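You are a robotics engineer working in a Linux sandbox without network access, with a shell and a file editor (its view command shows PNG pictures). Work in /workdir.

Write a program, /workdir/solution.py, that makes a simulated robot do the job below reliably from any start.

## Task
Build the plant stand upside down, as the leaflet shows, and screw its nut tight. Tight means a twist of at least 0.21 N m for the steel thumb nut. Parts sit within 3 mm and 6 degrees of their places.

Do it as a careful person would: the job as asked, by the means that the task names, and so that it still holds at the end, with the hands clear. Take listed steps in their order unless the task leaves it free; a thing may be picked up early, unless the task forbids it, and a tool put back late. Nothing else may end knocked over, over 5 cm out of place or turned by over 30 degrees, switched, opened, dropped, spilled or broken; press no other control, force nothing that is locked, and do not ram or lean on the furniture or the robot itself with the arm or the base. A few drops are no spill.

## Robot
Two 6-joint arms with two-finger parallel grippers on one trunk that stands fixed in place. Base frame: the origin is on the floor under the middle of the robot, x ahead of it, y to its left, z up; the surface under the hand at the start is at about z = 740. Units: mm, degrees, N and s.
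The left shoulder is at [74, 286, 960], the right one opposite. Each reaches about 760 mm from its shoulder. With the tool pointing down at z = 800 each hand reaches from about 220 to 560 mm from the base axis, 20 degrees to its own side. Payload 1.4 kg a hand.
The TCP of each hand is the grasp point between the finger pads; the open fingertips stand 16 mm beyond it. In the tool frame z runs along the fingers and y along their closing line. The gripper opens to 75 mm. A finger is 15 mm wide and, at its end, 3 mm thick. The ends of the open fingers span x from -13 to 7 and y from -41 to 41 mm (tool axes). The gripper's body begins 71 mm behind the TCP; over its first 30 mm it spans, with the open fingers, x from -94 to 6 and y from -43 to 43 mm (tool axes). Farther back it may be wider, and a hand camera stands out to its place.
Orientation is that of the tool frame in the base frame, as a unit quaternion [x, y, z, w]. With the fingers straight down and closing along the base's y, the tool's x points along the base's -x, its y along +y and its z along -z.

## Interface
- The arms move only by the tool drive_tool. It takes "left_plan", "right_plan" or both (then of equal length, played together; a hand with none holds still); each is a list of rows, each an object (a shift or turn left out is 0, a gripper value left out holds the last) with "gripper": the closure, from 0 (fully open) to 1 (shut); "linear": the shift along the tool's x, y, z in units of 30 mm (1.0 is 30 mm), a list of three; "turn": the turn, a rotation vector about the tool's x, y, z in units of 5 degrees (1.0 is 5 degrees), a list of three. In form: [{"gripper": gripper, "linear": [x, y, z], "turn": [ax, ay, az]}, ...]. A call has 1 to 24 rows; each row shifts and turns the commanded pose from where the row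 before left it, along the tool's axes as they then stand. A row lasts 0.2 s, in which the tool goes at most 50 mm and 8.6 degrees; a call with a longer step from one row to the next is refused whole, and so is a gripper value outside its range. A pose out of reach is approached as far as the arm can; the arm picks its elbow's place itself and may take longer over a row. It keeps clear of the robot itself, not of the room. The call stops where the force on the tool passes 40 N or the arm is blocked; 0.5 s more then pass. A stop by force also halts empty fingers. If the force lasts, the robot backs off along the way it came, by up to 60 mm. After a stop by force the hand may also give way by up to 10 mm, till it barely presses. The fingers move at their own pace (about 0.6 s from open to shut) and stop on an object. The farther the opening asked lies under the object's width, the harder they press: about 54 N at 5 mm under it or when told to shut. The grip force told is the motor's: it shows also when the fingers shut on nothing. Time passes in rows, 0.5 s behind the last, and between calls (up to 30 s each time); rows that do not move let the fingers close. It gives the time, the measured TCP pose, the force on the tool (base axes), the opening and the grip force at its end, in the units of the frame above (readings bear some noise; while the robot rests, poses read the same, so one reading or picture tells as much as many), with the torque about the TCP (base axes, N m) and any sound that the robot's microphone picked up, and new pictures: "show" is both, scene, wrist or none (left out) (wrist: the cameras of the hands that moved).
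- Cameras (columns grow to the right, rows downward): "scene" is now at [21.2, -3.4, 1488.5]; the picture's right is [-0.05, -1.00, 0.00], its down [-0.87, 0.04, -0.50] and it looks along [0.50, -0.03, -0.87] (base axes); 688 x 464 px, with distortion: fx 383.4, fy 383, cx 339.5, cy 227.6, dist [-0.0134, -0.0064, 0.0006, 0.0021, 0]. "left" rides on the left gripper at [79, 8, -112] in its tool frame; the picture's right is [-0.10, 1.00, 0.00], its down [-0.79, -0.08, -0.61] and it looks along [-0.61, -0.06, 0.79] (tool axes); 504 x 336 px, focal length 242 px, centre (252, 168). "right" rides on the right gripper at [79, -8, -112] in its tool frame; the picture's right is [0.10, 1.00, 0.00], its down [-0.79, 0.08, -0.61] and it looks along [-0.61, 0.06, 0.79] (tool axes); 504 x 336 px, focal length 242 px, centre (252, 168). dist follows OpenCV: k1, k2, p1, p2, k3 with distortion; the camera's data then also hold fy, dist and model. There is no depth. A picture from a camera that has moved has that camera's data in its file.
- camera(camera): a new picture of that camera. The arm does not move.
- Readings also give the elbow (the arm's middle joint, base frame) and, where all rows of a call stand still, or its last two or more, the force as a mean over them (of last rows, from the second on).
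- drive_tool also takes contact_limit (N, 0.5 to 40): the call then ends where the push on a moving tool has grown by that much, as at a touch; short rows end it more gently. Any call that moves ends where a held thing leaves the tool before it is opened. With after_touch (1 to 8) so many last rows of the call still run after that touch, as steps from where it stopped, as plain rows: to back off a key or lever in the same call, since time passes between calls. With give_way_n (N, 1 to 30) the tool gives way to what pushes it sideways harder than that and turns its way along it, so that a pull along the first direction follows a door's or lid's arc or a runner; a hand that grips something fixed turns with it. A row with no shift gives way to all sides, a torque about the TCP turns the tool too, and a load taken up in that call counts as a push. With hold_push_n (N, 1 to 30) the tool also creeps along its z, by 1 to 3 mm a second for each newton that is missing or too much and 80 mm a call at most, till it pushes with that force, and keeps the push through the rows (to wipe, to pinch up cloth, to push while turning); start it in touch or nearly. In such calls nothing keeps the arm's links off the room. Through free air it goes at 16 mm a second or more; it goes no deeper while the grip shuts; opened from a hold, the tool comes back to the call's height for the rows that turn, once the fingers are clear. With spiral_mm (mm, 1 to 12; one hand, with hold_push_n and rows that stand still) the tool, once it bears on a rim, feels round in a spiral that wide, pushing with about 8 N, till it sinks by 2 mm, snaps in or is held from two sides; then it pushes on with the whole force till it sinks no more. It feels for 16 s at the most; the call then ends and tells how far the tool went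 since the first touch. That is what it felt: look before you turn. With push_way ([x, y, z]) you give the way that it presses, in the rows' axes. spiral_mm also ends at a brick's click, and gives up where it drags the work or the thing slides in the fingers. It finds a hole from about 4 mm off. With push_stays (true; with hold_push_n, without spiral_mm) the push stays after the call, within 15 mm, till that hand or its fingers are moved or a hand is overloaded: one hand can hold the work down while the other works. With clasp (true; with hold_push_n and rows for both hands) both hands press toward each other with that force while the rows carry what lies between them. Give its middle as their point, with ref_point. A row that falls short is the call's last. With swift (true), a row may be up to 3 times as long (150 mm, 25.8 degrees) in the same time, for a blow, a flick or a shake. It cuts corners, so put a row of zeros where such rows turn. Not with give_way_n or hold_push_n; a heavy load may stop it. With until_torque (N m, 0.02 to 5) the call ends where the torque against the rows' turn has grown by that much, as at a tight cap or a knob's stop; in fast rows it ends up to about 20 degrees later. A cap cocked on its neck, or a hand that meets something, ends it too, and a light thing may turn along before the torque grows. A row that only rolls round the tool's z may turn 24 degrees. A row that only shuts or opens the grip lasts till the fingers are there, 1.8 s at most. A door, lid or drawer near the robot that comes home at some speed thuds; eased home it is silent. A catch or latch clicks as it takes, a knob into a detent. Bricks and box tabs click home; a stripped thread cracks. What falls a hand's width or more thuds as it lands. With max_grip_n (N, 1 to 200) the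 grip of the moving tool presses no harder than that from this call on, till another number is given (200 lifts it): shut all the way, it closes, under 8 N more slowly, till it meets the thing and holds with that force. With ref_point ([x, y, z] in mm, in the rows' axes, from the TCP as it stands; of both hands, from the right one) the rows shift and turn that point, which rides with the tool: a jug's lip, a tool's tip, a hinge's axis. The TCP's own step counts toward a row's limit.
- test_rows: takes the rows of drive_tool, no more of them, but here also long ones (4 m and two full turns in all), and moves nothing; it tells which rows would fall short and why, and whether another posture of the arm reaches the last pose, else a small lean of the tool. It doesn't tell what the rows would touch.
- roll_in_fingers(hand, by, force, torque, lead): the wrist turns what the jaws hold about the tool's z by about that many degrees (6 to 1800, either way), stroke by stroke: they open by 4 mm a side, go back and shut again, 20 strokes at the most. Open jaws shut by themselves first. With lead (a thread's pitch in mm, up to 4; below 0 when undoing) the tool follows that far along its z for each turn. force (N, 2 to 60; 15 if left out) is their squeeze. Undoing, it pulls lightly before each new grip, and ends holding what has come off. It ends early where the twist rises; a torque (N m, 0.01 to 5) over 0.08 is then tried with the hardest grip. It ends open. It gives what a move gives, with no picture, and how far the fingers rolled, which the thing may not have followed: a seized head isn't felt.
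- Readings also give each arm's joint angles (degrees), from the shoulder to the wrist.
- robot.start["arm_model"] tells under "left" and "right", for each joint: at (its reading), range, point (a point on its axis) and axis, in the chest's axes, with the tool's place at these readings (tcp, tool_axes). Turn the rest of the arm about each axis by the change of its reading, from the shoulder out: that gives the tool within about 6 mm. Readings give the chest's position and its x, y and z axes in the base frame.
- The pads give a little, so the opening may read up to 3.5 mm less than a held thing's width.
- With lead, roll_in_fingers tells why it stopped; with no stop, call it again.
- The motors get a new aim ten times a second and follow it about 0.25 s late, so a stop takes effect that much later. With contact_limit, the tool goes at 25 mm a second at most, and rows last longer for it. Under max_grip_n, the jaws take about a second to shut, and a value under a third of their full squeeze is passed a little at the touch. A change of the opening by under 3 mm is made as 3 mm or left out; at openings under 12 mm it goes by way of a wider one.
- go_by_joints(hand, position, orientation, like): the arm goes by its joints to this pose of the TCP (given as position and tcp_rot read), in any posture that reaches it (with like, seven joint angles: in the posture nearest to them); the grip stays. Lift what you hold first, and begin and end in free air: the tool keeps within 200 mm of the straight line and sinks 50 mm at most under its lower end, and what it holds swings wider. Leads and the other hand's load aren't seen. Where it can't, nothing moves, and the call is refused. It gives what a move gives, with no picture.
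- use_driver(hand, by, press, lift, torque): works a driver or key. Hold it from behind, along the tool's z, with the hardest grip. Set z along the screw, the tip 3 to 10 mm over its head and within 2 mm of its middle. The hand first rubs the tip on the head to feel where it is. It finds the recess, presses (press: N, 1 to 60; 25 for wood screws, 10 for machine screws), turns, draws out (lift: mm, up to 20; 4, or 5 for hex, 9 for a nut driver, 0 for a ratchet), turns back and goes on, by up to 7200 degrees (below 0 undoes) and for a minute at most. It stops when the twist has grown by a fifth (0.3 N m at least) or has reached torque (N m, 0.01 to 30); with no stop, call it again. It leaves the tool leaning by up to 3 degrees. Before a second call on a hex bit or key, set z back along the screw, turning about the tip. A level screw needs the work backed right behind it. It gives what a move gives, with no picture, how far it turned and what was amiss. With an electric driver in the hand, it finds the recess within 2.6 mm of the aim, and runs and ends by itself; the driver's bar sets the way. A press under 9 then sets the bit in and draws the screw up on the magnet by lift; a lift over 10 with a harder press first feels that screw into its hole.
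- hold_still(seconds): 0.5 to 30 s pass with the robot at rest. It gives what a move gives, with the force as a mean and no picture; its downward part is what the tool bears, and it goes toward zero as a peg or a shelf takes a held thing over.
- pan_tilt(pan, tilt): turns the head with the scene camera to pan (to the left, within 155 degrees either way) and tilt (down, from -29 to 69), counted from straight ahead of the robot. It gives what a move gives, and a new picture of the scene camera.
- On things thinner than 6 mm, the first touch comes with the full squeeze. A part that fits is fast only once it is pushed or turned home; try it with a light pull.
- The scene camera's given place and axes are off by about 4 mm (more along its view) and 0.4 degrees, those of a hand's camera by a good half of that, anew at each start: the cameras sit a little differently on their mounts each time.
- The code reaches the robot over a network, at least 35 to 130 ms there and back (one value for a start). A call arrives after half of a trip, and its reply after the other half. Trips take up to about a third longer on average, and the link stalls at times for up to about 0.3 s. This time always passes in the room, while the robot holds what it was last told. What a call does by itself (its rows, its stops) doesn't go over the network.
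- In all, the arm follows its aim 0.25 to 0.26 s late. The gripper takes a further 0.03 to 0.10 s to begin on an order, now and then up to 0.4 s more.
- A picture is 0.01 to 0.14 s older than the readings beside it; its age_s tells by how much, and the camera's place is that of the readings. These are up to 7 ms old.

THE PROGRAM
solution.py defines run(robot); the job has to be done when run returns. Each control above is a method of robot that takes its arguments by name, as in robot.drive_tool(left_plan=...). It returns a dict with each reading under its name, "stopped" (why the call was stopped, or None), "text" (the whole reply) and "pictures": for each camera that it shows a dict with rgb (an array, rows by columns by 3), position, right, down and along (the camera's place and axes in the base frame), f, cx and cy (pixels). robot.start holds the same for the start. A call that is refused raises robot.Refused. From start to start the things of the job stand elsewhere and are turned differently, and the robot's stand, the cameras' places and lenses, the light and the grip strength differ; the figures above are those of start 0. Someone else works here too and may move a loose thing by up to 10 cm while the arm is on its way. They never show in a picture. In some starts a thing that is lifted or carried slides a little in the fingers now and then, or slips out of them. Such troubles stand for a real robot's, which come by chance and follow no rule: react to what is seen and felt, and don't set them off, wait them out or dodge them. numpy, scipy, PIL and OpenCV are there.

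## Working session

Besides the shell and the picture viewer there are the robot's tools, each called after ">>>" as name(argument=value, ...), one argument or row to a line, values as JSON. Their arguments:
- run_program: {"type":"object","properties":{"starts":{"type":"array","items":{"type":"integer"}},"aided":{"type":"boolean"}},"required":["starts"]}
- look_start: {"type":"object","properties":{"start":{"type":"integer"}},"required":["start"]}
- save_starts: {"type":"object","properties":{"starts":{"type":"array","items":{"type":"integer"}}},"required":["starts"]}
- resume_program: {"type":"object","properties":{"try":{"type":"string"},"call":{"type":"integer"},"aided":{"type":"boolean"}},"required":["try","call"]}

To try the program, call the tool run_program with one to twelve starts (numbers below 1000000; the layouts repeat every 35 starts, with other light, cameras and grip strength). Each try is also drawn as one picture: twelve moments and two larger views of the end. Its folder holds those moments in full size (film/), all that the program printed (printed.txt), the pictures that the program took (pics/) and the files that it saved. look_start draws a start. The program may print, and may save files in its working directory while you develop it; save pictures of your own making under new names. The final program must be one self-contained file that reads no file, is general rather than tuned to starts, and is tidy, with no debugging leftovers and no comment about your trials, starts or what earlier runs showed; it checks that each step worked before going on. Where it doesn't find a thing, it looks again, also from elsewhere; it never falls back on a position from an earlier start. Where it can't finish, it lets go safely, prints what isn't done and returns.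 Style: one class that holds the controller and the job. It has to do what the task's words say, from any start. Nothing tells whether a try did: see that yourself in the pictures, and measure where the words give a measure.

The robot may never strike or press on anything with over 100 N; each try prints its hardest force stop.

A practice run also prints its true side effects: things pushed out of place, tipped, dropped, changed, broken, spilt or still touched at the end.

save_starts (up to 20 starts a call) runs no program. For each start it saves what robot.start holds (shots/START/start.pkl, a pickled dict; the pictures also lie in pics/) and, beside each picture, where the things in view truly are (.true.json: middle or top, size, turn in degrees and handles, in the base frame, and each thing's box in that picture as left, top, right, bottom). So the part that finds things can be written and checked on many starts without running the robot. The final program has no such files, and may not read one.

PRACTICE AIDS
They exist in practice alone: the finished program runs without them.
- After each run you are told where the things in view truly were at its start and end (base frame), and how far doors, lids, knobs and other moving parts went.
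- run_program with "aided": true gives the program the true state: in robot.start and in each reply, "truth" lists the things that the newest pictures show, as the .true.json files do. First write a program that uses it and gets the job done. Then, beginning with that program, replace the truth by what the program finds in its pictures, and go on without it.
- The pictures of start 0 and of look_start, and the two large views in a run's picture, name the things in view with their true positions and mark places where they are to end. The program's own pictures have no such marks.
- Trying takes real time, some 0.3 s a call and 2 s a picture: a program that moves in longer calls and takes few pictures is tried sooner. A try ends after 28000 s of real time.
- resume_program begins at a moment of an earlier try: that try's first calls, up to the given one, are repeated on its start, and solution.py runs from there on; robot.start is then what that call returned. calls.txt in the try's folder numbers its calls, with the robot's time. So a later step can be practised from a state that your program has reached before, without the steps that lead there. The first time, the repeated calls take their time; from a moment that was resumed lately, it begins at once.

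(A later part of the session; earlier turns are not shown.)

```bash
cd /workdir; cat p/30_vision.py p/35_colour.py p/37_grasps.py
```

```text
# ---------------------------------------------------------------- edges in pictures

def project(picture, points):
    """The pixels of points given in the camera's axes."""
    xy = points[..., :2] / np.maximum(points[..., 2:], 1e-3)
    if 'dist' in picture:
        k1, k2, p1, p2, k3 = picture['dist']
        a, b, r = xy[..., 0], xy[..., 1], np.minimum((xy ** 2).sum(-1), 2.0)
        gain = 1 + r * (k1 + r * (k2 + r * k3))
        xy = np.stack([a * gain + 2 * p1 * a * b + p2 * (r + 2 * a * a),
                       b * gain + p1 * (r + 2 * b * b) + 2 * p2 * a * b], -1)
    return xy * [picture['f'], picture.get('fy', picture['f'])] + [picture['cx'] - 0.5, picture['cy'] - 0.5]


def ray(picture, pixel):
    """The direction of a pixel in the camera's axes."""
    direction = UP.copy()
    for _ in range(6):
        direction[:2] += (pixel - project(picture, direction)) / picture['f']
    return unit(direction)


def in_picture(picture, pixels, border=2):
    rows, columns = picture['rgb'].shape[:2]
    return (pixels > border).all(-1) & (pixels < [columns - 1 - border, rows - 1 - border]).all(-1)


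def hidden(points, faces, slack=0.6):
    """Which points lie behind one of the triangles, all in the camera's axes."""
    if not len(points):
        return np.zeros(0, bool)
    seen = points[:, :2] / points[:, 2:]
    flat = faces[..., :2] / np.maximum(faces[..., 2:], 1e-3)
    faces = faces[(flat.max(1) > seen.min(0)).all(1) & (flat.min(1) < seen.max(0)).all(1)]
    sides = np.stack([np.cross(faces[:, i - 2], faces[:, i - 1]) for i in range(3)])
    volume = (sides[0] * faces[:, 0]).sum(1)
    sides = np.float32(sides[:, volume < -1e-6] / volume[volume < -1e-6, None])
    nearer = np.float32(points - slack * unit(points))
    a, b, c = (nearer @ side.T for side in sides)
    return ((a >= 0) & (b >= 0) & (c >= 0) & (a + b + c > 1)).any(1)


def outline(picture, mesh, T, screen, spacing=2.5):
    """Points on the visible edges of a mesh that stands at T before the camera, behind the triangles of screen."""
    edges, normals = apply(T, mesh['edges']), mesh['normals'] @ T[:3, :3].T
    middle, run = edges.mean(1), edges[:, 1] - edges[:, 0]
    facing = -(normals * unit(middle)[:, None]).sum(2)
    border = facing.prod(1) < 0
    crease = (normals.prod(1).sum(1) < 0.8) & (facing.max(1) > 0.12)
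    steps = np.linalg.norm(np.cross(run, middle), axis=1) / np.maximum((middle ** 2).sum(1), 3600)
    steps *= picture['f'] / spacing
    count = np.maximum(np.round(steps), 1).astype(int) * ((border | crease) & (steps > 0.05))
    edge = np.repeat(np.arange(len(edges)), count)
    share = (np.arange(len(edge)) - (np.cumsum(count) - count)[edge] + 0.5) / count[edge]
    points = edges[edge, 0] + run[edge] * share[:, None]
    keep = (points[:, 2] > 20) & in_picture(picture, project(picture, points))
    keep[keep] = ~hidden(points[keep], np.concatenate([screen, apply(T, mesh['faces'])]))
    edge, points = edge[keep], points[keep]
    pixels = project(picture, points)
    across = unit(project(picture, points + 1e-3 * run[edge]) - pixels)[:, ::-1] * [1, -1]
    outward = project(picture, points + 1e-2 * normals[edge].sum(1)) - pixels
    across *= np.where((across * outward).sum(1) < 0, -1, 1)[:, None]
    nudges = [apply(T @ motion(1e-5 * step) @ inv(T), points) for step in np.eye(6)]
    slopes = ((project(picture, np.array(nudges)) - pixels) * across).sum(2).T / 1e-5
    return {'pixels': pixels, 'across': across, 'slopes': slopes, 'border': border[edge],
            'weight': np.minimum(steps[edge] / count[edge], 1)}


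def edges_near(picture, line, reach, count):
    """The strongest edges across each point of an outline: their offsets, strengths and signs."""
    if 'smooth' not in picture:
        picture['smooth'] = cv2.GaussianBlur(np.float32(picture['rgb']), (0, 0), 0.6)
    offsets = np.arange(-reach - 1, reach + 1.01, 0.5)
    along = line['across'][:, ::-1] * [-1, 1]
    colours = 0
    for aside in (-1, 0, 1):
        at = np.float32((line['pixels'] + aside * along)[:, None] + offsets[:, None] * line['across'][:, None])
        colours += cv2.remap(picture['smooth'], at, None, cv2.INTER_CUBIC, borderMode=cv2.BORDER_REPLICATE) / 3
    change = colours[:, 2:] - colours[:, :-2]
    size = np.linalg.norm(change, axis=2)
    peaks = size[:, 1:-1] * (size[:, 1:-1] >= size[:, :-2]) * (size[:, 1:-1] > size[:, 2:])
    row, best = np.arange(len(size))[:, None], np.argsort(-peaks, 1)[:, :count]
    before, at_peak, after = size[row, best], size[row, best + 1], size[row, best + 2]
    finer = np.clip(0.25 * (before - after) / np.minimum(before - 2 * at_peak + after, -1e-6), -0.25, 0.25)
    return offsets[best + 2] + finer, peaks[row, best], np.tanh(change[row, best + 1].sum(2) / 30)


def sharpness(strength):
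    return strength ** 2 / (strength ** 2 + 64)


def coarse_step(picture, line, mean, covariance, rng, count=500):
    """The twist, within its spread, that lays the most of an outline on edges. Found by sampling."""
    slopes, weight = line['slopes'], line['weight']
    root = np.linalg.cholesky(covariance + 1e-14 * np.eye(6))
    power, axes = np.linalg.eigh((slopes @ root).T * weight @ (slopes @ root) / weight.sum())
    basis, scale = root @ axes[:, power > 0.05], np.sqrt(power[power > 0.05])
    width = np.sqrt(power.sum())
    reach = int(min(3 * width + 2 + np.abs(slopes @ mean).mean(), 26))
    offset, strength, _ = edges_near(picture, line, reach, 6)
    steps = np.arange(-reach - 8, reach + 8.01, 0.5, dtype=np.float32)
    effect, start = np.float32(slopes @ basis).T, np.float32(slopes @ mean - steps[0])
    tries = rng.normal(size=(4 * count, len(scale)))
    tries[0] = 0
    for blur in np.geomspace(np.clip(width / 3, 0.9, 3.5), 0.9, 6):
        table = (sharpness(strength)[..., None] * np.exp(-(steps - offset[..., None]) ** 2 / (2 * blur ** 2))).max(1)
        cells = np.clip(((np.float32(tries) @ effect + start) * 2 + 0.5).astype(np.int32), 0, len(steps) - 1)
        score = 0.3 * table[np.arange(len(table)), cells] @ weight - 0.5 * (tries ** 2).sum(1)
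        best = tries[np.argsort(-score)[:30]]
        jitter = rng.normal(size=(count, len(scale))) * np.minimum(blur / scale / np.sqrt(len(scale)), 0.6)
        tries = np.r_[best, best[rng.integers(30, size=count)] + jitter]
    return mean + basis @ best[0]


def fit_outline(picture, mesh, expected, covariance, screen, rng, spacing=2.5):
    """Fits a mesh to a picture, from its expected pose before the camera. None if too little of it shows.

    Gives the pose, what the picture alone tells about the twist to it (as information matrix and vector),
    the share of the outline that lies on edges, and the outline's length in points.
    """
    T, prior = expected, inv(covariance + 1e-14 * np.eye(6))
    for stage in range(4):
        line = outline(picture, mesh, T, screen, spacing)
        slopes, weight, back = line['slopes'], line['weight'], twist(inv(T) @ expected)
        if weight.sum() < 6:
            return None
        width = np.sqrt(weight @ ((slopes @ covariance) * slopes).sum(1) / weight.sum())
        if stage < 2 and width * 0.25 ** stage > 0.9:
            T = T @ motion(coarse_step(picture, line, np.zeros(6), covariance * 0.0625 ** stage, rng))
            continue
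        offsets, strengths, signs = edges_near(picture, line, 3, 3)
        rows, step = np.arange(len(weight)), np.zeros(10)
        design = np.c_[slopes, line['across'], line['border'], np.zeros(len(rows))]
        for tolerance in (1.1, 0.9, 0.7, 0.6, 0.6):
            miss = offsets - (design @ step)[:, None]
            liking = np.minimum(strengths, 40) * (strengths > 4) * np.exp(-miss ** 2 / (2 * tolerance ** 2))
            pick = liking.argmax(1)
            trust = weight * liking[rows, pick] / (liking.sum(1) + 6)
            trust *= 4 / (1 + trust.sum() / 200)
            design[:, 9] = signs[rows, pick]
            # The last four unknowns take up errors that the whole outline shares: shift, swelling and glare.
            matrix = design.T * trust @ design + np.diag(np.r_[np.zeros(6), 70, 70, 60, 40])
            vector = design.T * trust @ offsets[rows, pick]
            step = np.linalg.solve(matrix + np.pad(prior, (0, 4)), vector + np.pad(prior @ back, (0, 4)))
        T = T @ motion(step[:6])
        if np.abs(slopes @ step[:6]).max() < 0.8:
            break
    shared = matrix[:6, 6:] @ inv(matrix[6:, 6:])
    information = matrix[:6, :6] - shared @ matrix[6:, :6]
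    on_edge = (sharpness(strengths) * np.exp(-(offsets - (design @ step)[:, None]) ** 2 / 1.3)).max(1)
    return {'pose': T, 'information': information, 'vector': vector[:6] - shared @ vector[6:] - information @ back,
            'support': weight @ on_edge / weight.sum(), 'length': weight.sum(),
            'surprise': (step[:6] - back) @ prior @ (step[:6] - back)}


def evidence(fit):
    """How strongly a fit speaks for its pose."""
    return max(fit['length'] * (fit['support'] - 0.35), 0) if fit else 0


# ---------------------------------------------------------------- colours and resting poses

def colour_features(rgb):
    """Red over green, blue over green and brightness, as logarithms."""
    red, green, blue = np.moveaxis(np.log(np.float32(rgb) + 8), -1, 0)
    return np.stack([red - green, blue - green, green], -1)


def ramp(value, zero, one):
    return np.clip((value - zero) / (one - zero), 0, 1)


def sample(image, pixels):
    return image[np.round(pixels[..., 1]).astype(int), np.round(pixels[..., 0]).astype(int)]


def tint_map(kind, picture, board_colour, pixels_per_mm):
    """How well each pixel's colour, taken relative to the board's, suits a kind of part: 0 to 1."""
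    features = colour_features(cv2.GaussianBlur(picture['rgb'], (0, 0), 0.6))
    red, blue, light = np.moveaxis(features - board_colour, -1, 0)
    if kind in ('top', 'pillar'):
        return ramp(red - 0.12 * np.clip(-light, -0.5, 0), 0.33, 0.45) * ramp(light, -1.5, -0.9) * ramp(blue, -0.7, -0.5)
    if kind == 'leg':
        return ramp(red, 0.15, 0.27) * ramp(light, -0.2, -0.6)
    window = 2 * int(pixels_per_mm * {'cleat': 80, 'plate': 70, 'nut': 36}[kind]) + 1
    ground = colour_features(cv2.medianBlur(picture['rgb'], min(window, 151)))
    odd = ramp(np.linalg.norm((features - ground) * [1, 1, 0.22], axis=-1), 0.05, 0.13) * ramp(red, 0.03, 0.09)
    if kind == 'cleat':
        return odd * ramp(red, 0.42, 0.32) * ramp(light, -0.1, 0.3) * ramp(blue, -0.45, -0.3)
    if kind == 'plate':
        return odd * np.maximum(ramp(blue + 0.8 * red, 0.05, -0.1), 0.75 * ramp(light, 0.3, 0.55))
    return odd * ramp(red, 0.34, 0.26) * ramp(blue, -0.22, -0.12)


def cover(picture, solids):
    """A mask of the pixels that solids, given in the camera's axes, cover."""
    image = np.zeros(picture['rgb'].shape[:2], np.uint8)
    for solid in solids:
        points = corners(solid).reshape(-1, 3)
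        points = points[points[:, 2] > 15]
        if len(points) > 2:
            hull = cv2.convexHull(np.int32(np.clip(project(picture, points), -3000, 3000) * 16))
            cv2.fillConvexPoly(image, hull, 1, shift=4)
    return image


def overlap(mask, tint, free, reach):
    """Slides a silhouette by up to reach pixels to where it holds the most tint and has the least around it."""
    u, v, width, height = cv2.boundingRect(mask)
    if min(width, height) < 3:
        return 0, np.zeros(2)
    band = max(min(width, height) // 7, 2)
    inside = np.float32(np.pad(mask[v:v + height, u:u + width], band))
    around = cv2.dilate(inside, np.ones((2 * band + 1, 2 * band + 1))) - inside
    tint, free = (np.float32(np.pad(image, band + reach)[v:v + height + 2 * (band + reach),
                                                         u:u + width + 2 * (band + reach)]) for image in (tint, free))

    def mean(template):
        shown = cv2.matchTemplate(free, template, cv2.TM_CCORR)
        return cv2.matchTemplate(tint, template, cv2.TM_CCORR) / np.maximum(shown, 0.6 * template.sum())

    score = mean(inside) - mean(around)
    row, column = np.unravel_index(score.argmax(), score.shape)
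    return score[row, column], np.array([column, row]) - reach


def padded(picture, border):
    """A picture with a black border."""
    return {**picture, 'rgb': np.pad(picture['rgb'], ((border, border), (border, border), (0, 0))),
            'cx': picture['cx'] + border, 'cy': picture['cy'] + border}


def halved(picture):
    """A picture at half its size."""
    small = {key: picture[key] / 2 for key in ('f', 'fy', 'cx', 'cy') if key in picture}
    return {**small, 'rgb': cv2.resize(picture['rgb'], None, fx=0.5, fy=0.5, interpolation=cv2.INTER_AREA)}


# How each part can rest: its pose on a flat surface, and the turn after which its silhouette repeats.
RESTS = {
    'top': [(np.eye(4), 0)],
    'cleat': [(np.eye(4), 180), (shift(0, 9, 22) @ rx(90), 180)],
    'pillar': [(np.eye(4), 0), (shift(-70, 0, 18.6) @ ry(86.3), 360), (shift(z=127) @ rx(180), 0)],
    'leg': [(shift(-35, 45, 7) @ rx(90), 360), (shift(-35, -45, 7) @ rx(-90), 360)],
    'plate': [(np.eye(4), 0), (shift(z=12) @ rx(180), 0)],
    'nut': [(np.eye(4), 0), (shift(-8.5, 0, 14.85) @ ry(90), 180)],
}
# The turn about its own axis after which a part with a round silhouette looks the same again.
SPIN = {'top': 180, 'pillar': 90}
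MIDDLE = {kind: points.mean(0) for kind, points in SKIN.items()}


def supported(kind, local, eye):
    """The ways a part seen from eye at this pose on the board's plane may lie: on the board, beside it or across
    its edge. Each comes with the spread of its height and tilt."""
    middle = apply(local, MIDDLE[kind])
    axis = np.argmax(np.abs(middle[:2]) - [160, 400])
    outward = np.eye(3)[axis] * np.sign(middle[axis])
    edge, lower = outward * (160, 400)[axis], shift(z=-BOARD_THICKNESS)
    points = apply(local, SKIN[kind])
    foot = (points[points[:, 2] < BOARD_THICKNESS] - edge) @ outward
    lean = np.arcsin(BOARD_THICKNESS / max(foot.max(), 18))
    tipped = shift(*edge) @ motion(np.r_[0, 0, 0, np.cross(UP, outward) * lean]) @ shift(*-edge)
    ways = []
    for change in (np.eye(4), lower, tipped):
        now = apply(change, middle)
        sight = eye + (middle - eye) * (now[2] - eye[2]) / (middle[2] - eye[2])
        beyond, moved = (sight - edge) @ outward, foot + (sight - middle) @ outward
        if change is lower:
            possible = moved.min() > -7
        elif change is tipped:
            possible = beyond > -7 and moved.min() < 4
        else:
            possible = beyond < 7
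        if possible:
            ways.append((shift(*(sight - now)) @ change @ local, change is tipped))
    unsure = len(ways) > 1 or tilt(local) > 20
    return [(pose, 5 if unsure or leans else 0.3, np.degrees(lean) / 3 if leans else 3 if unsure else 0.25)
            for pose, leans in ways]


# ---------------------------------------------------------------- grasps and seats

def pinch(x, lowest, bearing, lean):
    """Tool poses on a part: the pads' ends are centred over x, the lowest corner of a fingertip is at a height,
    and the fingers lean toward a bearing, with the camera behind them."""
    angle = np.radians(lean)
    drop = 6 * np.cos(angle) + np.maximum(7 * np.sin(angle), -9 * np.sin(angle))
    return shift(x, 0, lowest + drop) @ rz(bearing) @ ry(-lean) @ DOWN @ shift(z=-10)


def grasps_of(kind):
    """The ways to hold a kind of part: tool poses in its frame, the widths held, and what each way costs."""
    around = np.arange(0, 360, 15)
    if kind == 'top':
        bearing, lean = grid(around, np.arange(0, 51, 10))
        return pinch(0, 150, bearing, lean), np.full(len(lean), 7.6), lean / 60
    if kind == 'cleat':
        x, bearing, lean = grid(np.arange(-54, 55, 6), [0, 180], np.arange(-30, 46, 5))
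        return pinch(x, 3, bearing, lean), np.full(len(x), 44), np.abs(x) / 25 + np.abs(lean) / 60
    if kind == 'pillar':
        bearing, lean = grid(np.arange(0, 360, 45), np.r_[-110:-59:10, 0:111:5])
        tools = shift(z=101) @ rz(bearing) @ ry(-lean) @ DOWN @ shift(3, 0, -4)
        return tools, np.where(bearing % 90, 51, 48), np.abs(np.abs(lean) - 35) / 50
    if kind == 'leg':
        x, depth, lean = grid([19, 23, 27, 32, 37], [38, 33, 28, 23], [10, 14, 18, 22, 26, 30])
        by_faces = pinch(x, np.interp(x, *np.transpose(LEG_UPPER)) - depth, 0, lean)
        costs = (38 - depth) / 25 + ramp(x, 28, 48) + np.abs(lean - 18) / 20
        side, bearing, lean = grid([90, -90], [0, 180], np.arange(-30, 61, 10))
        by_edges = shift(15, 0, 21.3) @ ry(-7) @ rx(side) @ pinch(0, -4.5, bearing, lean)
        return (np.r_[by_faces, by_edges], np.r_[np.full(len(x), 14), np.full(len(side), 36.5)],
                np.r_[costs, 4 + np.abs(lean) / 60])
    bearing, lean = grid(around, np.arange(0, 46, 5))
    if kind == 'plate':
        return pinch(0, 4, bearing, lean), np.full(len(lean), 20.9), lean / 25
    return pinch(0, 3.5, bearing, lean), np.full(len(lean), 29.6), lean / 30


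GRASPS = {kind: grasps_of(kind) for kind in RESTS}
ROUND = ('top', 'plate', 'nut')

# Where each part belongs: on which part, in which poses, and how far above these it first meets the stand.
SEATS = {
    'cleat': ('top', shift(z=15.8) @ rz(np.array([0, 180])), ROD_TIP - 15.8),
    'pillar': ('top', shift(z=17.9) @ rz(np.arange(0, 360, 90)), ROD_TIP - 17.9),
    'leg': ('pillar', rz(np.arange(0, 360, 90)) @ shift(25.0, 0, 87.2), 39.8),
    'plate': ('top', shift(z=144.9) @ rz(np.arange(0, 360, 15)), ROD_TIP - 144.9),
    'nut': ('top', shift(z=164.4) @ rz(np.arange(0, 360, 15)), ROD_TIP - 164.4),
}
NUT_HOME = shift(z=156.9)  # The nut's seat is where its thread begins; from there it is screwed down to here.
TWIST = 0.34  # N m: what the nut is tightened to, with room for the reading's error


def backed_off(tools, mm):
    """Tool poses drawn back from a grasp, half along the fingers and half upward."""
    return shift(*np.moveaxis(mm * unit(UP - tools[..., :3, 2]), -1, 0)) @ tools


def way_down(target):
    """The one way, from above, to where a part is set down."""
    return (shift(z=np.array([40, 0])) @ target)[None]


def opening_for(kind, width):
    return min(width + (20 if kind == 'leg' else 26), FULL_OPENING)


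GATES = {kind: 13.2 if kind == 'cleat' else depth for kind, (_, _, depth) in SEATS.items()}
WATCHED = {'cleat': [(48, 0, 18), (-48, 0, 18), (0, 0, 18)], 'pillar': [(0, 0, 0), (0, 0, 25), (0, 0, -10)],
           'leg': [(-6, 0, 0), (-6, 0, 30), (-24, 0, 0), (30, 0, 15)], 'plate': [(0, 0, 0), (0, 0, -20)],
           'nut': [(0, 0, 0), (0, 0, -10)]}
EASY = {'cleat': 3.0, 'pillar': 1.3, 'leg': 1.5, 'plate': 1.6, 'nut': 1.2}


def level(T):
    return shift(T[0, 3], T[1, 3]) @ rz(heading(T))
```

```bash
cd /workdir; cat p/40_state.py p/50_seeing.py
```

```text
# ---------------------------------------------------------------- the robot at work

# What the readings may be off by: joint offsets, sag, play and wander in degrees; bases and mounts as twists.
ARM_ERRORS = {
    'offset': np.diag(np.square([1, 1.5, 1.5, 3, 3, 3])),
    'sag': np.diag(np.square([0, 1, 1, 1, 0, 0])),
    'play': np.diag(np.square([0.03, 0, 0, 0, 0.05, 0.05])),
    'wander': np.diag(np.square([0.07, 0.05, 0.07, 0.12, 0.12, 0.12])),
    'base': spread(8, 0.8),
    'mount': spread((1.5, 1.5, 3), 0.25),
}
BOARD_HEIGHT = 752.0


class StandBuilder:
    """Knows where the hands and the parts are, moves the arms, and builds the stand."""

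    def __init__(self, robot):
        self.robot = robot
        self.reply = robot.start
        self.rng = np.random.default_rng(0)
        priors = {(hand, error): prior for hand in SIDE for error, prior in ARM_ERRORS.items()}
        priors['scene', 'mount'] = spread((3, 3, 6), 0.4)
        priors.update({name: np.zeros((6, 6)) for name in ['board', *HOLDERS, *PARTS]})
        self.slot = {key: slice(6 * i, 6 * i + 6) for i, key in enumerate(priors)}
        self.errors = np.zeros(6 * len(priors))
        self.covariance = np.zeros((len(self.errors), len(self.errors)))
        for key, prior in priors.items():
            self.covariance[self.slot[key], self.slot[key]] = prior
        self.parent, self.local = {}, {}
        self.seen, self.missed = set(), set()
        self.board_colour = {}
        self.head = camera_reading(robot.start['pictures']['scene'])
        self.aim = {hand: tool_reading(self.reply, hand) for hand in SIDE}
        self.joints = {hand: joints_for(hand, self.aim[hand]) for hand in SIDE}
        self.wanted = dict(self.joints)
        self.slack = {hand: np.zeros(6) for hand in SIDE}
        self.way = {hand: np.zeros(6) for hand in SIDE}
        self.trim = {hand: np.zeros(6) for hand in SIDE}
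        self.closure = {hand: 0.0 for hand in SIDE}
        self.width = {hand: 0.0 for hand in SIDE}
        self.finger_looks = {hand: 0 for hand in SIDE}
        self.failed = {hand: [] for hand in SIDE}
        self.fitted = []

    # ------------------------------------------------------------ where things are

    def error(self, owner, what):
        return self.errors[self.slot[owner, what]]

    def base(self, hand):
        """Carries the arm's frames from where its joints put them to where they truly are."""
        return shoulder(hand) @ motion(self.error(hand, 'base')) @ inv(shoulder(hand))

    def joint_error(self, hand, q):
        return self.error(hand, 'offset') + self.error(hand, 'wander') + self.error(hand, 'sag') * levers(hand, q)

    def true_joints(self, hand):
        q = self.joints[hand]
        return q + self.joint_error(hand, q) - (JOINT_PLAY + self.error(hand, 'play')) * self.slack[hand]

    def joints_to(self, hand, T):
        """The joint readings at which the tool truly stands at T."""
        q = joints_for(hand, inv(self.base(hand)) @ T)
        return q - self.joint_error(hand, q - self.joint_error(hand, q))

    def pose(self, name):
        """The true pose of a hand's tool or of a thing."""
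        if name in SIDE:
            return self.base(name) @ links(name, self.true_joints(name))[6]
        return np.eye(4) if name is None else self.pose(self.parent[name]) @ self.local[name]

    def eye(self, camera):
        """The true pose of a camera."""
        read = self.pose(camera) @ MOUNT[camera] if camera in SIDE else self.head
        return read @ motion(self.error(camera, 'mount'))

    def slopes(self, name):
        """How the filter's unknowns move a hand or a thing, as a twist in base axes."""
        result = np.zeros((6, len(self.errors)))
        if name in SIDE:
            joint = adjoint(self.base(name)) @ screws(name, self.true_joints(name))
            for what, part in (('offset', joint), ('wander', joint), ('play', -joint * self.slack[name]),
                               ('sag', joint * levers(name, self.joints[name])), ('base', adjoint(shoulder(name)))):
                result[:, self.slot[name, what]] = part
        elif name is not None:
            result = self.slopes(self.parent[name])
            result[:, self.slot[name]] += adjoint(self.pose(name))
        return result

    def eye_slopes(self, camera):
        result = self.slopes(camera if camera in SIDE else None)
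        result[:, self.slot[camera, 'mount']] += adjoint(self.eye(camera))
        return result

    def relative_slopes(self, name, other_slopes):
        return adjoint(inv(self.pose(name))) @ (self.slopes(name) - other_slopes)

    def fuse(self, slopes, information, vector):
        """Takes in a measurement of the twist slopes @ unknowns."""
        shared = self.covariance @ slopes.T
        gain = shared @ inv(np.eye(6) + information @ slopes @ shared)
        step = gain @ vector
        self.covariance -= gain @ information @ shared.T
        self.covariance = (self.covariance + self.covariance.T) / 2
        for name in self.local:
            self.local[name] = self.local[name] @ motion(step[self.slot[name]])
            step[self.slot[name]] = 0
        self.errors += step

    def put(self, name, parent, local, covariance):
        """Starts anew with a thing at a pose on its parent. The covariance is along the parent's axes."""
        self.parent[name], self.local[name] = parent, local
        at = self.slot[name]
        self.covariance[at, :] = self.covariance[:, at] = 0
        self.covariance[at, at] = turned(local, covariance)
        self.missed.discard(name)

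    def attach(self, name, parent):
        """Lets a thing ride with another parent from where it is now."""
        change = np.eye(len(self.errors))
        change[self.slot[name]] = self.relative_slopes(name, self.slopes(parent))
        self.covariance = change @ self.covariance @ change.T
        self.local[name] = inv(self.pose(parent)) @ self.pose(name)
        self.parent[name] = parent

    def leeway(self, name, mm, degrees, about=None):
        """What the covariance grows by if a thing moves this much, in the axes of a pose (upright at itself)."""
        T = self.pose(name)
        carry = adjoint(inv(T) @ (shift(*T[:3, 3]) if about is None else about))
        result = np.zeros_like(self.covariance)
        result[self.slot[name], self.slot[name]] = carry @ spread(mm, degrees) @ carry.T
        return result

    def loosen(self, name, mm, degrees, about=None):
        self.covariance += self.leeway(name, mm, degrees, about)

    def constrain(self, name, other, wanted, mm, degrees):
        """Takes in that a thing or a tool stands at a pose on another, within a spread along its own axes."""
        information = inv(spread(mm, degrees))
        miss = twist(inv(self.pose(name)) @ self.pose(other) @ wanted)
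        self.fuse(self.relative_slopes(name, self.slopes(other)), information, information @ miss)

    def riders(self, carrier):
        """A hand or a thing, followed by all that rides on it."""
        return [carrier] + [rider for name in self.parent if self.parent[name] == carrier for rider in self.riders(name)]

    def held(self, hand):
        return next((name for name in self.parent if self.parent[name] == hand), None)

    def free_hands(self):
        return [hand for hand in SIDE if not self.held(hand)]

    def opening(self, hand):
        return self.reply[hand + '_finger_gap']

    def solids(self, names):
        return [solid for name in names for solid in moved_solids(self.pose(name), SOLIDS[kind_of(name)])]

    def whole(self, name):
        """One mesh of a thing and all that rides on it, in its axes."""
        return join(MESH[kind_of(name)], *[placed(self.local[rider], self.whole(rider))
                                           for rider in self.parent if self.parent[rider] == name])

    def arm_solids(self, hand, q=None):
        """An arm with its hand, without the fingers: as it stands, or at other joint readings."""
        true = self.true_joints(hand) if q is None else q + self.joint_error(hand, q)
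        frames = self.base(hand) @ np.array(links(hand, true))
        solids = [moved_solids(frames[i], [solid])[0] for i, solid in enumerate(ARM_SOLIDS)]
        return solids + moved_solids(frames[6], [PALM, MOTOR, STALK, lens_solid(hand)])

    def load(self, hand):
        """The weight of what a hand carries, and where its middle is in the tool's axes."""
        names = self.riders(hand)[1:]
        if not names:
            return 0.0, np.zeros(3)
        weights = [WEIGHT[kind_of(name)] for name in names]
        middles = [apply(inv(self.pose(hand)) @ self.pose(name), MIDDLE[kind_of(name)]) for name in names]
        return sum(weights), np.average(middles, 0, weights)

    # ------------------------------------------------------------ seeing

    def snap(self, camera):
        return self.note(camera, self.robot.camera(camera=camera)['pictures'][camera])

    def note(self, camera, picture):
        """Takes over the readings that come with a picture."""
        if camera in SIDE:
            self.joints[camera] = joints_for(camera, camera_reading(picture) @ inv(MOUNT[camera]))
        else:
            self.head = camera_reading(picture)
        return {**picture, 'camera': camera}

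    def robot_faces(self, camera):
        """The triangles of the robot that can stand in a camera's way."""
        faces = [] if camera in SIDE else [faces_of(TRUNK[:1])]
        for hand in SIDE:
            faces.append(apply(self.pose(hand), fingers_mesh(self.opening(hand), FINGER_BULK)['faces']))
            faces.append(faces_of(moved_solids(self.pose(hand), [PALM]) if hand == camera else self.arm_solids(hand)))
        return np.concatenate(faces)

    def screen(self, picture, leave_out):
        """The triangles of everything but some things, in a camera's axes."""
        if 'robot' not in picture:
            picture['robot'] = apply(inv(self.eye(picture['camera'])), self.robot_faces(picture['camera']))
        view = inv(self.eye(picture['camera']))
        faces = np.concatenate([picture['robot']] + [apply(view @ self.pose(other), MESH[kind_of(other)]['faces'])
                                                     for other in self.local if other not in [*leave_out, 'board']])
        return faces[faces[..., 2].min(1) > 5]

    def fit(self, picture, name, leeway=0):
        """Fits a thing's outline near where it is expected."""
        slopes = self.relative_slopes(name, self.eye_slopes(picture['camera']))
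        return fit_outline(picture, MESH[kind_of(name)], inv(self.eye(picture['camera'])) @ self.pose(name),
                           slopes @ (self.covariance + leeway) @ slopes.T, self.screen(picture, [name]), self.rng,
                           6 if name == 'board' else 2.5)

    def mishap(self, name):
        """How far a part may have slid or been pushed without notice."""
        parent = self.parent[name]
        if parent in SIDE:
            return self.leeway(name, (3, 0.3, 3.5), (0.8, 7, 0.8), self.pose(parent))
        if parent == 'board':
            return self.leeway(name, (5, 5, 0.2), (0.3, 0.3, 5))
        if name in self.fitted:
            return self.leeway(name, (0.2, 0.2, 4), (0.6, 0.6, 1)) + self.leeway('top', (3, 3, 0), (0, 0, 3))
        return self.leeway(name, (1.5, 1.5, 4), (1.5, 1.5, 2))

    def slid(self, picture, name, expected):
        """Tries ways in which a held part may have slid. If one fits clearly better, the part is taken to sit so."""
        tool, before = self.pose(self.parent[name]), self.local[name]
        downward = unit(-tool[2, :3] * [1, 0, 1])
        best = (1.15 * evidence(expected) + 4, before)
        for mm, angle in zip(*grid([0, 6, 12, 18, 24], [0, -12, 12])):
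            self.local[name] = shift(*mm * downward) @ shift(z=8) @ ry(angle) @ shift(z=-8) @ before
            fit = self.fit(picture, name, self.mishap(name))
            if evidence(fit) > best[0] and fit['support'] > 0.55 and fit['length'] > 30:
                best = (evidence(fit), inv(tool) @ self.eye(picture['camera']) @ fit['pose'])
        self.local[name] = best[1]
        if best[1] is not before:
            self.covariance += self.mishap(name)
        return best[1] is not before

    def measure(self, picture, name):
        """Takes in what a picture shows of a thing, or notes that it is not where it should show."""
        fit = self.fit(picture, name)
        if self.parent[name] in SIDE and self.slid(picture, name, fit):
            fit = self.fit(picture, name)
        if fit is None or fit['length'] < 12:
            return
        if name in PARTS and fit['length'] > 40 and (fit['support'] < 0.55 or fit['surprise'] > 25):
            wider = self.fit(picture, name, self.mishap(name))
            if wider and wider['support'] > max(0.52, fit['support'] + (0.1 if fit['surprise'] < 25 else -0.02)):
                self.covariance += self.mishap(name)
                fit = wider
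        if fit['support'] > 0.42 and fit['surprise'] < 40:
            self.fuse(self.relative_slopes(name, self.eye_slopes(picture['camera'])), fit['information'], fit['vector'])
            self.seen.add(name)
            self.missed.discard(name)
        elif fit['length'] > 30:
            self.missed.add(name)

    def measure_fingers(self, picture):
        """The open fingers show how the hand's camera sits on its mount."""
        hand = picture['camera']
        mount = MOUNT[hand] @ motion(self.error(hand, 'mount'))
        slopes = np.zeros((6, len(self.errors)))
        slopes[:, self.slot[hand, 'mount']] = -adjoint(mount)
        fit = fit_outline(picture, fingers_mesh(self.opening(hand), FINGER), inv(mount),
                          slopes @ self.covariance @ slopes.T, apply(inv(mount), faces_of([PALM])), self.rng)
        if fit and fit['support'] > 0.55:
            self.fuse(slopes, fit['information'] / 6, fit['vector'] / 6)
            self.finger_looks[hand] += 1

    def orient(self, picture):
        """Finds roughly where a hand's camera points while that is too unsure to fit things one by one."""
        camera = picture['camera']
        slopes = self.relative_slopes('board', self.eye_slopes(camera))
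        covariance = slopes @ self.covariance @ slopes.T
        if np.degrees(np.sqrt(np.trace(covariance[3:, 3:]))) < 1.0:
            return True
        view = inv(self.eye(camera))
        robot = apply(view, self.robot_faces(camera))
        fit = fit_outline(halved(picture), self.whole('board'), view @ self.pose('board'), covariance,
                          robot[robot[..., 2].min(1) > 5], self.rng, 3)
        if fit is None or fit['length'] < 80 or fit['support'] < 0.45:
            return False
        self.fuse(slopes, fit['information'] / 40, fit['vector'] / 40)
        return True

    def take_in(self, picture, leave_out=()):
        """Measures everything that a picture shows: first what is fixed, then the rest by size."""
        camera = picture['camera']
        self.seen = set()
        if camera in SIDE:
            if self.finger_looks[camera] < 3 and self.opening(camera) > 70 and not self.held(camera):
                self.measure_fingers(picture)
            if not self.orient(picture):
                return picture
        for name in ['board', *HOLDERS, *PARTS]:
            if name in self.local and name not in leave_out:
                self.measure(picture, name)
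        return picture

    def look(self, camera, leave_out=()):
        return self.take_in(self.snap(camera), leave_out)

    def find_board(self, picture):
        """Finds the green board in a picture of the scene camera, by sliding its shape over a top view."""
        cell = 8
        x, y = np.meshgrid(np.arange(-500, 1100, cell), np.arange(-1100, 1100, cell), indexing='ij')
        points = apply(inv(self.eye('scene')), np.stack([x, y, np.full(x.shape, BOARD_HEIGHT)], -1))
        pixels = project(picture, points)
        shown = in_picture(picture, pixels) & (points[..., 2] > 100)
        red = sample(colour_features(picture['rgb'])[..., 0], pixels * shown[..., None])
        green = np.float32(ramp(red - np.median(red[shown]), -0.05, -0.15) - 0.3) * shown
        u, v = np.meshgrid(*[np.arange(-60, 61) * cell] * 2, indexing='ij')
        best = (0, None)
        for yaw in np.arange(-90, 90, 1.5):
            beyond = (np.abs(apply(rz(-yaw), np.stack([u, v, 0 * u], -1))[..., :2]) - [160, 400]).max(-1)
            score = cv2.matchTemplate(green, np.float32((beyond < 0) * 2.0 - (beyond < 35)), cv2.TM_CCORR)
            i, j = np.unravel_index(score.argmax(), score.shape)
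            if score[i, j] > best[0]:
                best = (score[i, j], shift(x[i + 60, j + 60], y[i + 60, j + 60], BOARD_HEIGHT) @ rz(yaw))
        if best[0] < 500:
            return False
        self.put('board', None, best[1], spread((8, 12, 1.5), (0.1, 0.1, 1.2)))
        self.seen = set()
        self.measure(picture, 'board')
        for name, local in HOLDERS.items():
            self.put(name, 'board', local, spread((2, 2, 0.2), (0.1, 0.1, 0.4)))
        for leg in LEGS:
            self.put(leg, 'rack', IN_RACK[leg], spread((0.8, 0.4, 0.5), (0.4, 0.8, 0.5)))
        return 'board' in self.seen

    def balance(self, picture):
        """The board's colour in a picture, against which the other colours are judged."""
        x, y = grid(np.arange(-150, 151, 12), np.arange(-390, 391, 12))
        points = apply(inv(self.eye(picture['camera'])) @ self.pose('board'), np.c_[x, y, 0 * x])
        points = points[(points[:, 2] > 20) & in_picture(picture, project(picture, points))]
        points = points[~hidden(points, self.screen(picture, []))]
        if len(points) > 40 or picture['camera'] not in self.board_colour:
            colours = sample(colour_features(picture['rgb']), project(picture, points))
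            greenest = colours[np.argsort(colours[:, 0])[:len(colours) * 2 // 3]]
            self.board_colour[picture['camera']] = np.median(greenest, 0) if len(greenest) else np.zeros(3)
        return self.board_colour[picture['camera']]

    def candidates(self, picture, name):
        """Resting poses on the board whose silhouettes cover patches of a part's colour, with how well they do."""
        kind, camera = kind_of(name), picture['camera']
        eye = inv(self.pose('board')) @ self.eye(camera)
        others = [other for other in self.local if other not in [*self.riders(name), 'board', *self.missed]]
        solids = self.solids(others) + [solid for hand in SIDE if hand != camera for solid in self.arm_solids(hand)]
        for hand in SIDE:
            solids += moved_solids(self.pose(hand), [PALM, *finger_solids(self.opening(hand))])
        free = 1 - cv2.dilate(cover(picture, moved_solids(inv(self.eye(camera)), solids)), np.ones((3, 3)))
        scale = picture['f'] / (1.15 * eye[2, 3])
        tint = np.float32(tint_map(kind, picture, self.balance(picture), scale) * free)
        picture, tint, free = padded(picture, 80), np.pad(tint, 80), np.pad(free, 80)
        size = scale * {'top': 170, 'cleat': 50, 'pillar': 45, 'leg': 30, 'plate': 55, 'nut': 26}[kind]
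        patches = cv2.GaussianBlur(tint, (0, 0), size / 4)
        rows, columns = np.nonzero((patches == cv2.dilate(patches, np.ones((int(size), int(size))))) & (patches > 0.25))

        def ground(pixel, height):
            direction = eye[:3, :3] @ ray(picture, pixel)
            return eye[:3, 3] + direction * (height - eye[2, 3]) / min(direction[2], -0.01)

        spots = [np.array([u, v], float) for _, u, v in sorted(zip(-patches[rows, columns], columns, rows))]
        places = np.array([ground(spot, MIDDLE[kind][2]) for spot in spots]).reshape(-1, 3)
        on_table = (distance(places, BACKDROP) > 0) & (np.abs(places[:, :2]) < [320, 680]).all(1)
        spots = np.array(spots)[on_table][:12 if kind == 'nut' else 5]
        found = []
        for spot in spots:
            for rest, period in RESTS[kind]:
                middle = apply(rest, MIDDLE[kind])
                tries = []
                for yaw in np.arange(0, max(period, 1), 12):
                    local = shift(*ground(spot, middle[2])[:2]) @ rz(yaw) @ shift(*-middle[:2]) @ rest
                    mask = cover(picture, moved_solids(inv(eye) @ local, SOLIDS[kind]))
                    score, offset = overlap(mask, tint, free, int(size * 0.7) + 2)
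                    tries.append((score, shift(*(ground(spot + offset, middle[2]) - ground(spot, middle[2]))) @ local))
                found += sorted(tries, key=lambda item: -item[0])[:2]
        found = [item for item in found if item[0] > 0.2 and distance(apply(item[1], SKIN[kind]), BACKDROP).min() > -20]
        found = [(score, way) for score, flat in sorted(found, key=lambda item: -item[0])[:6]
                 for way in supported(kind, flat, eye[:3, 3])]
        if self.parent.get(name) == 'board':
            mask = cover(picture, moved_solids(inv(eye) @ self.local[name], SOLIDS[kind]))
            found.append((overlap(mask, tint, free, 6)[0], (self.local[name], 2, 1.5)))
        return [item for item in found if item[0] > max(0.2, max(score for score, _ in found) - 0.25)]

    def spun(self, picture, mesh, spins, local, screen):
        """A part with a round silhouette, turned about its own axis so that its pins or slots lie on edges."""
        view = inv(self.eye(picture['camera'])) @ self.pose('board')

        def score(spin):
            line = outline(picture, mesh, view @ local @ rz(spin), screen)
            if not len(line['weight']):
                return 0
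            offsets, strengths, _ = edges_near(picture, line, 2, 2)
            return line['weight'] @ ((sharpness(strengths) * np.exp(-offsets ** 2 / 2)).max(1) - 0.35)

        return local @ rz(max(spins, key=score))

    def find(self, picture, name):
        """Searches a whole picture for a loose part. If it shows, the part's place starts anew from there."""
        kind = kind_of(name)
        view = inv(self.eye(picture['camera'])) @ self.pose('board')
        riders = self.riders(name)
        screen = self.screen(picture, [*riders, *self.missed])
        mesh = self.whole(name)
        period = 360 if set(riders[1:]) & set(LEGS) else SPIN.get(kind, 0)
        best = (0, None, None)
        for region, (local, height, lean) in self.candidates(picture, name):
            covariance = turned(inv(level(local)), spread((7 if kind == 'cleat' else 4, 4, height), (lean, lean, 7)))
            fit = fit_outline(picture, mesh, view @ local, turned(local, covariance), screen, self.rng)
            if fit and period:
                local = self.spun(picture, mesh, np.arange(0, period, 4), inv(view) @ fit['pose'], screen)
                covariance += turned(inv(local), spread(0, (0, 0, 4)))
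                fit = fit_outline(picture, mesh, view @ local, turned(local, covariance), screen, self.rng)
            if fit and fit['length'] > 12 and fit['support'] > 0.42:
                score = region + 1.5 * fit['support'] - 0.3 * (tilt(local) > 50 and kind in ('cleat', 'plate', 'nut'))
                best = max(best, (score, inv(view) @ fit['pose'], covariance), key=lambda item: item[0])
        if best[0] < 1.15:
            return False
        self.put(name, 'board', *best[1:])
        for other in riders:
            self.measure(picture, other)
        return name in self.seen
```

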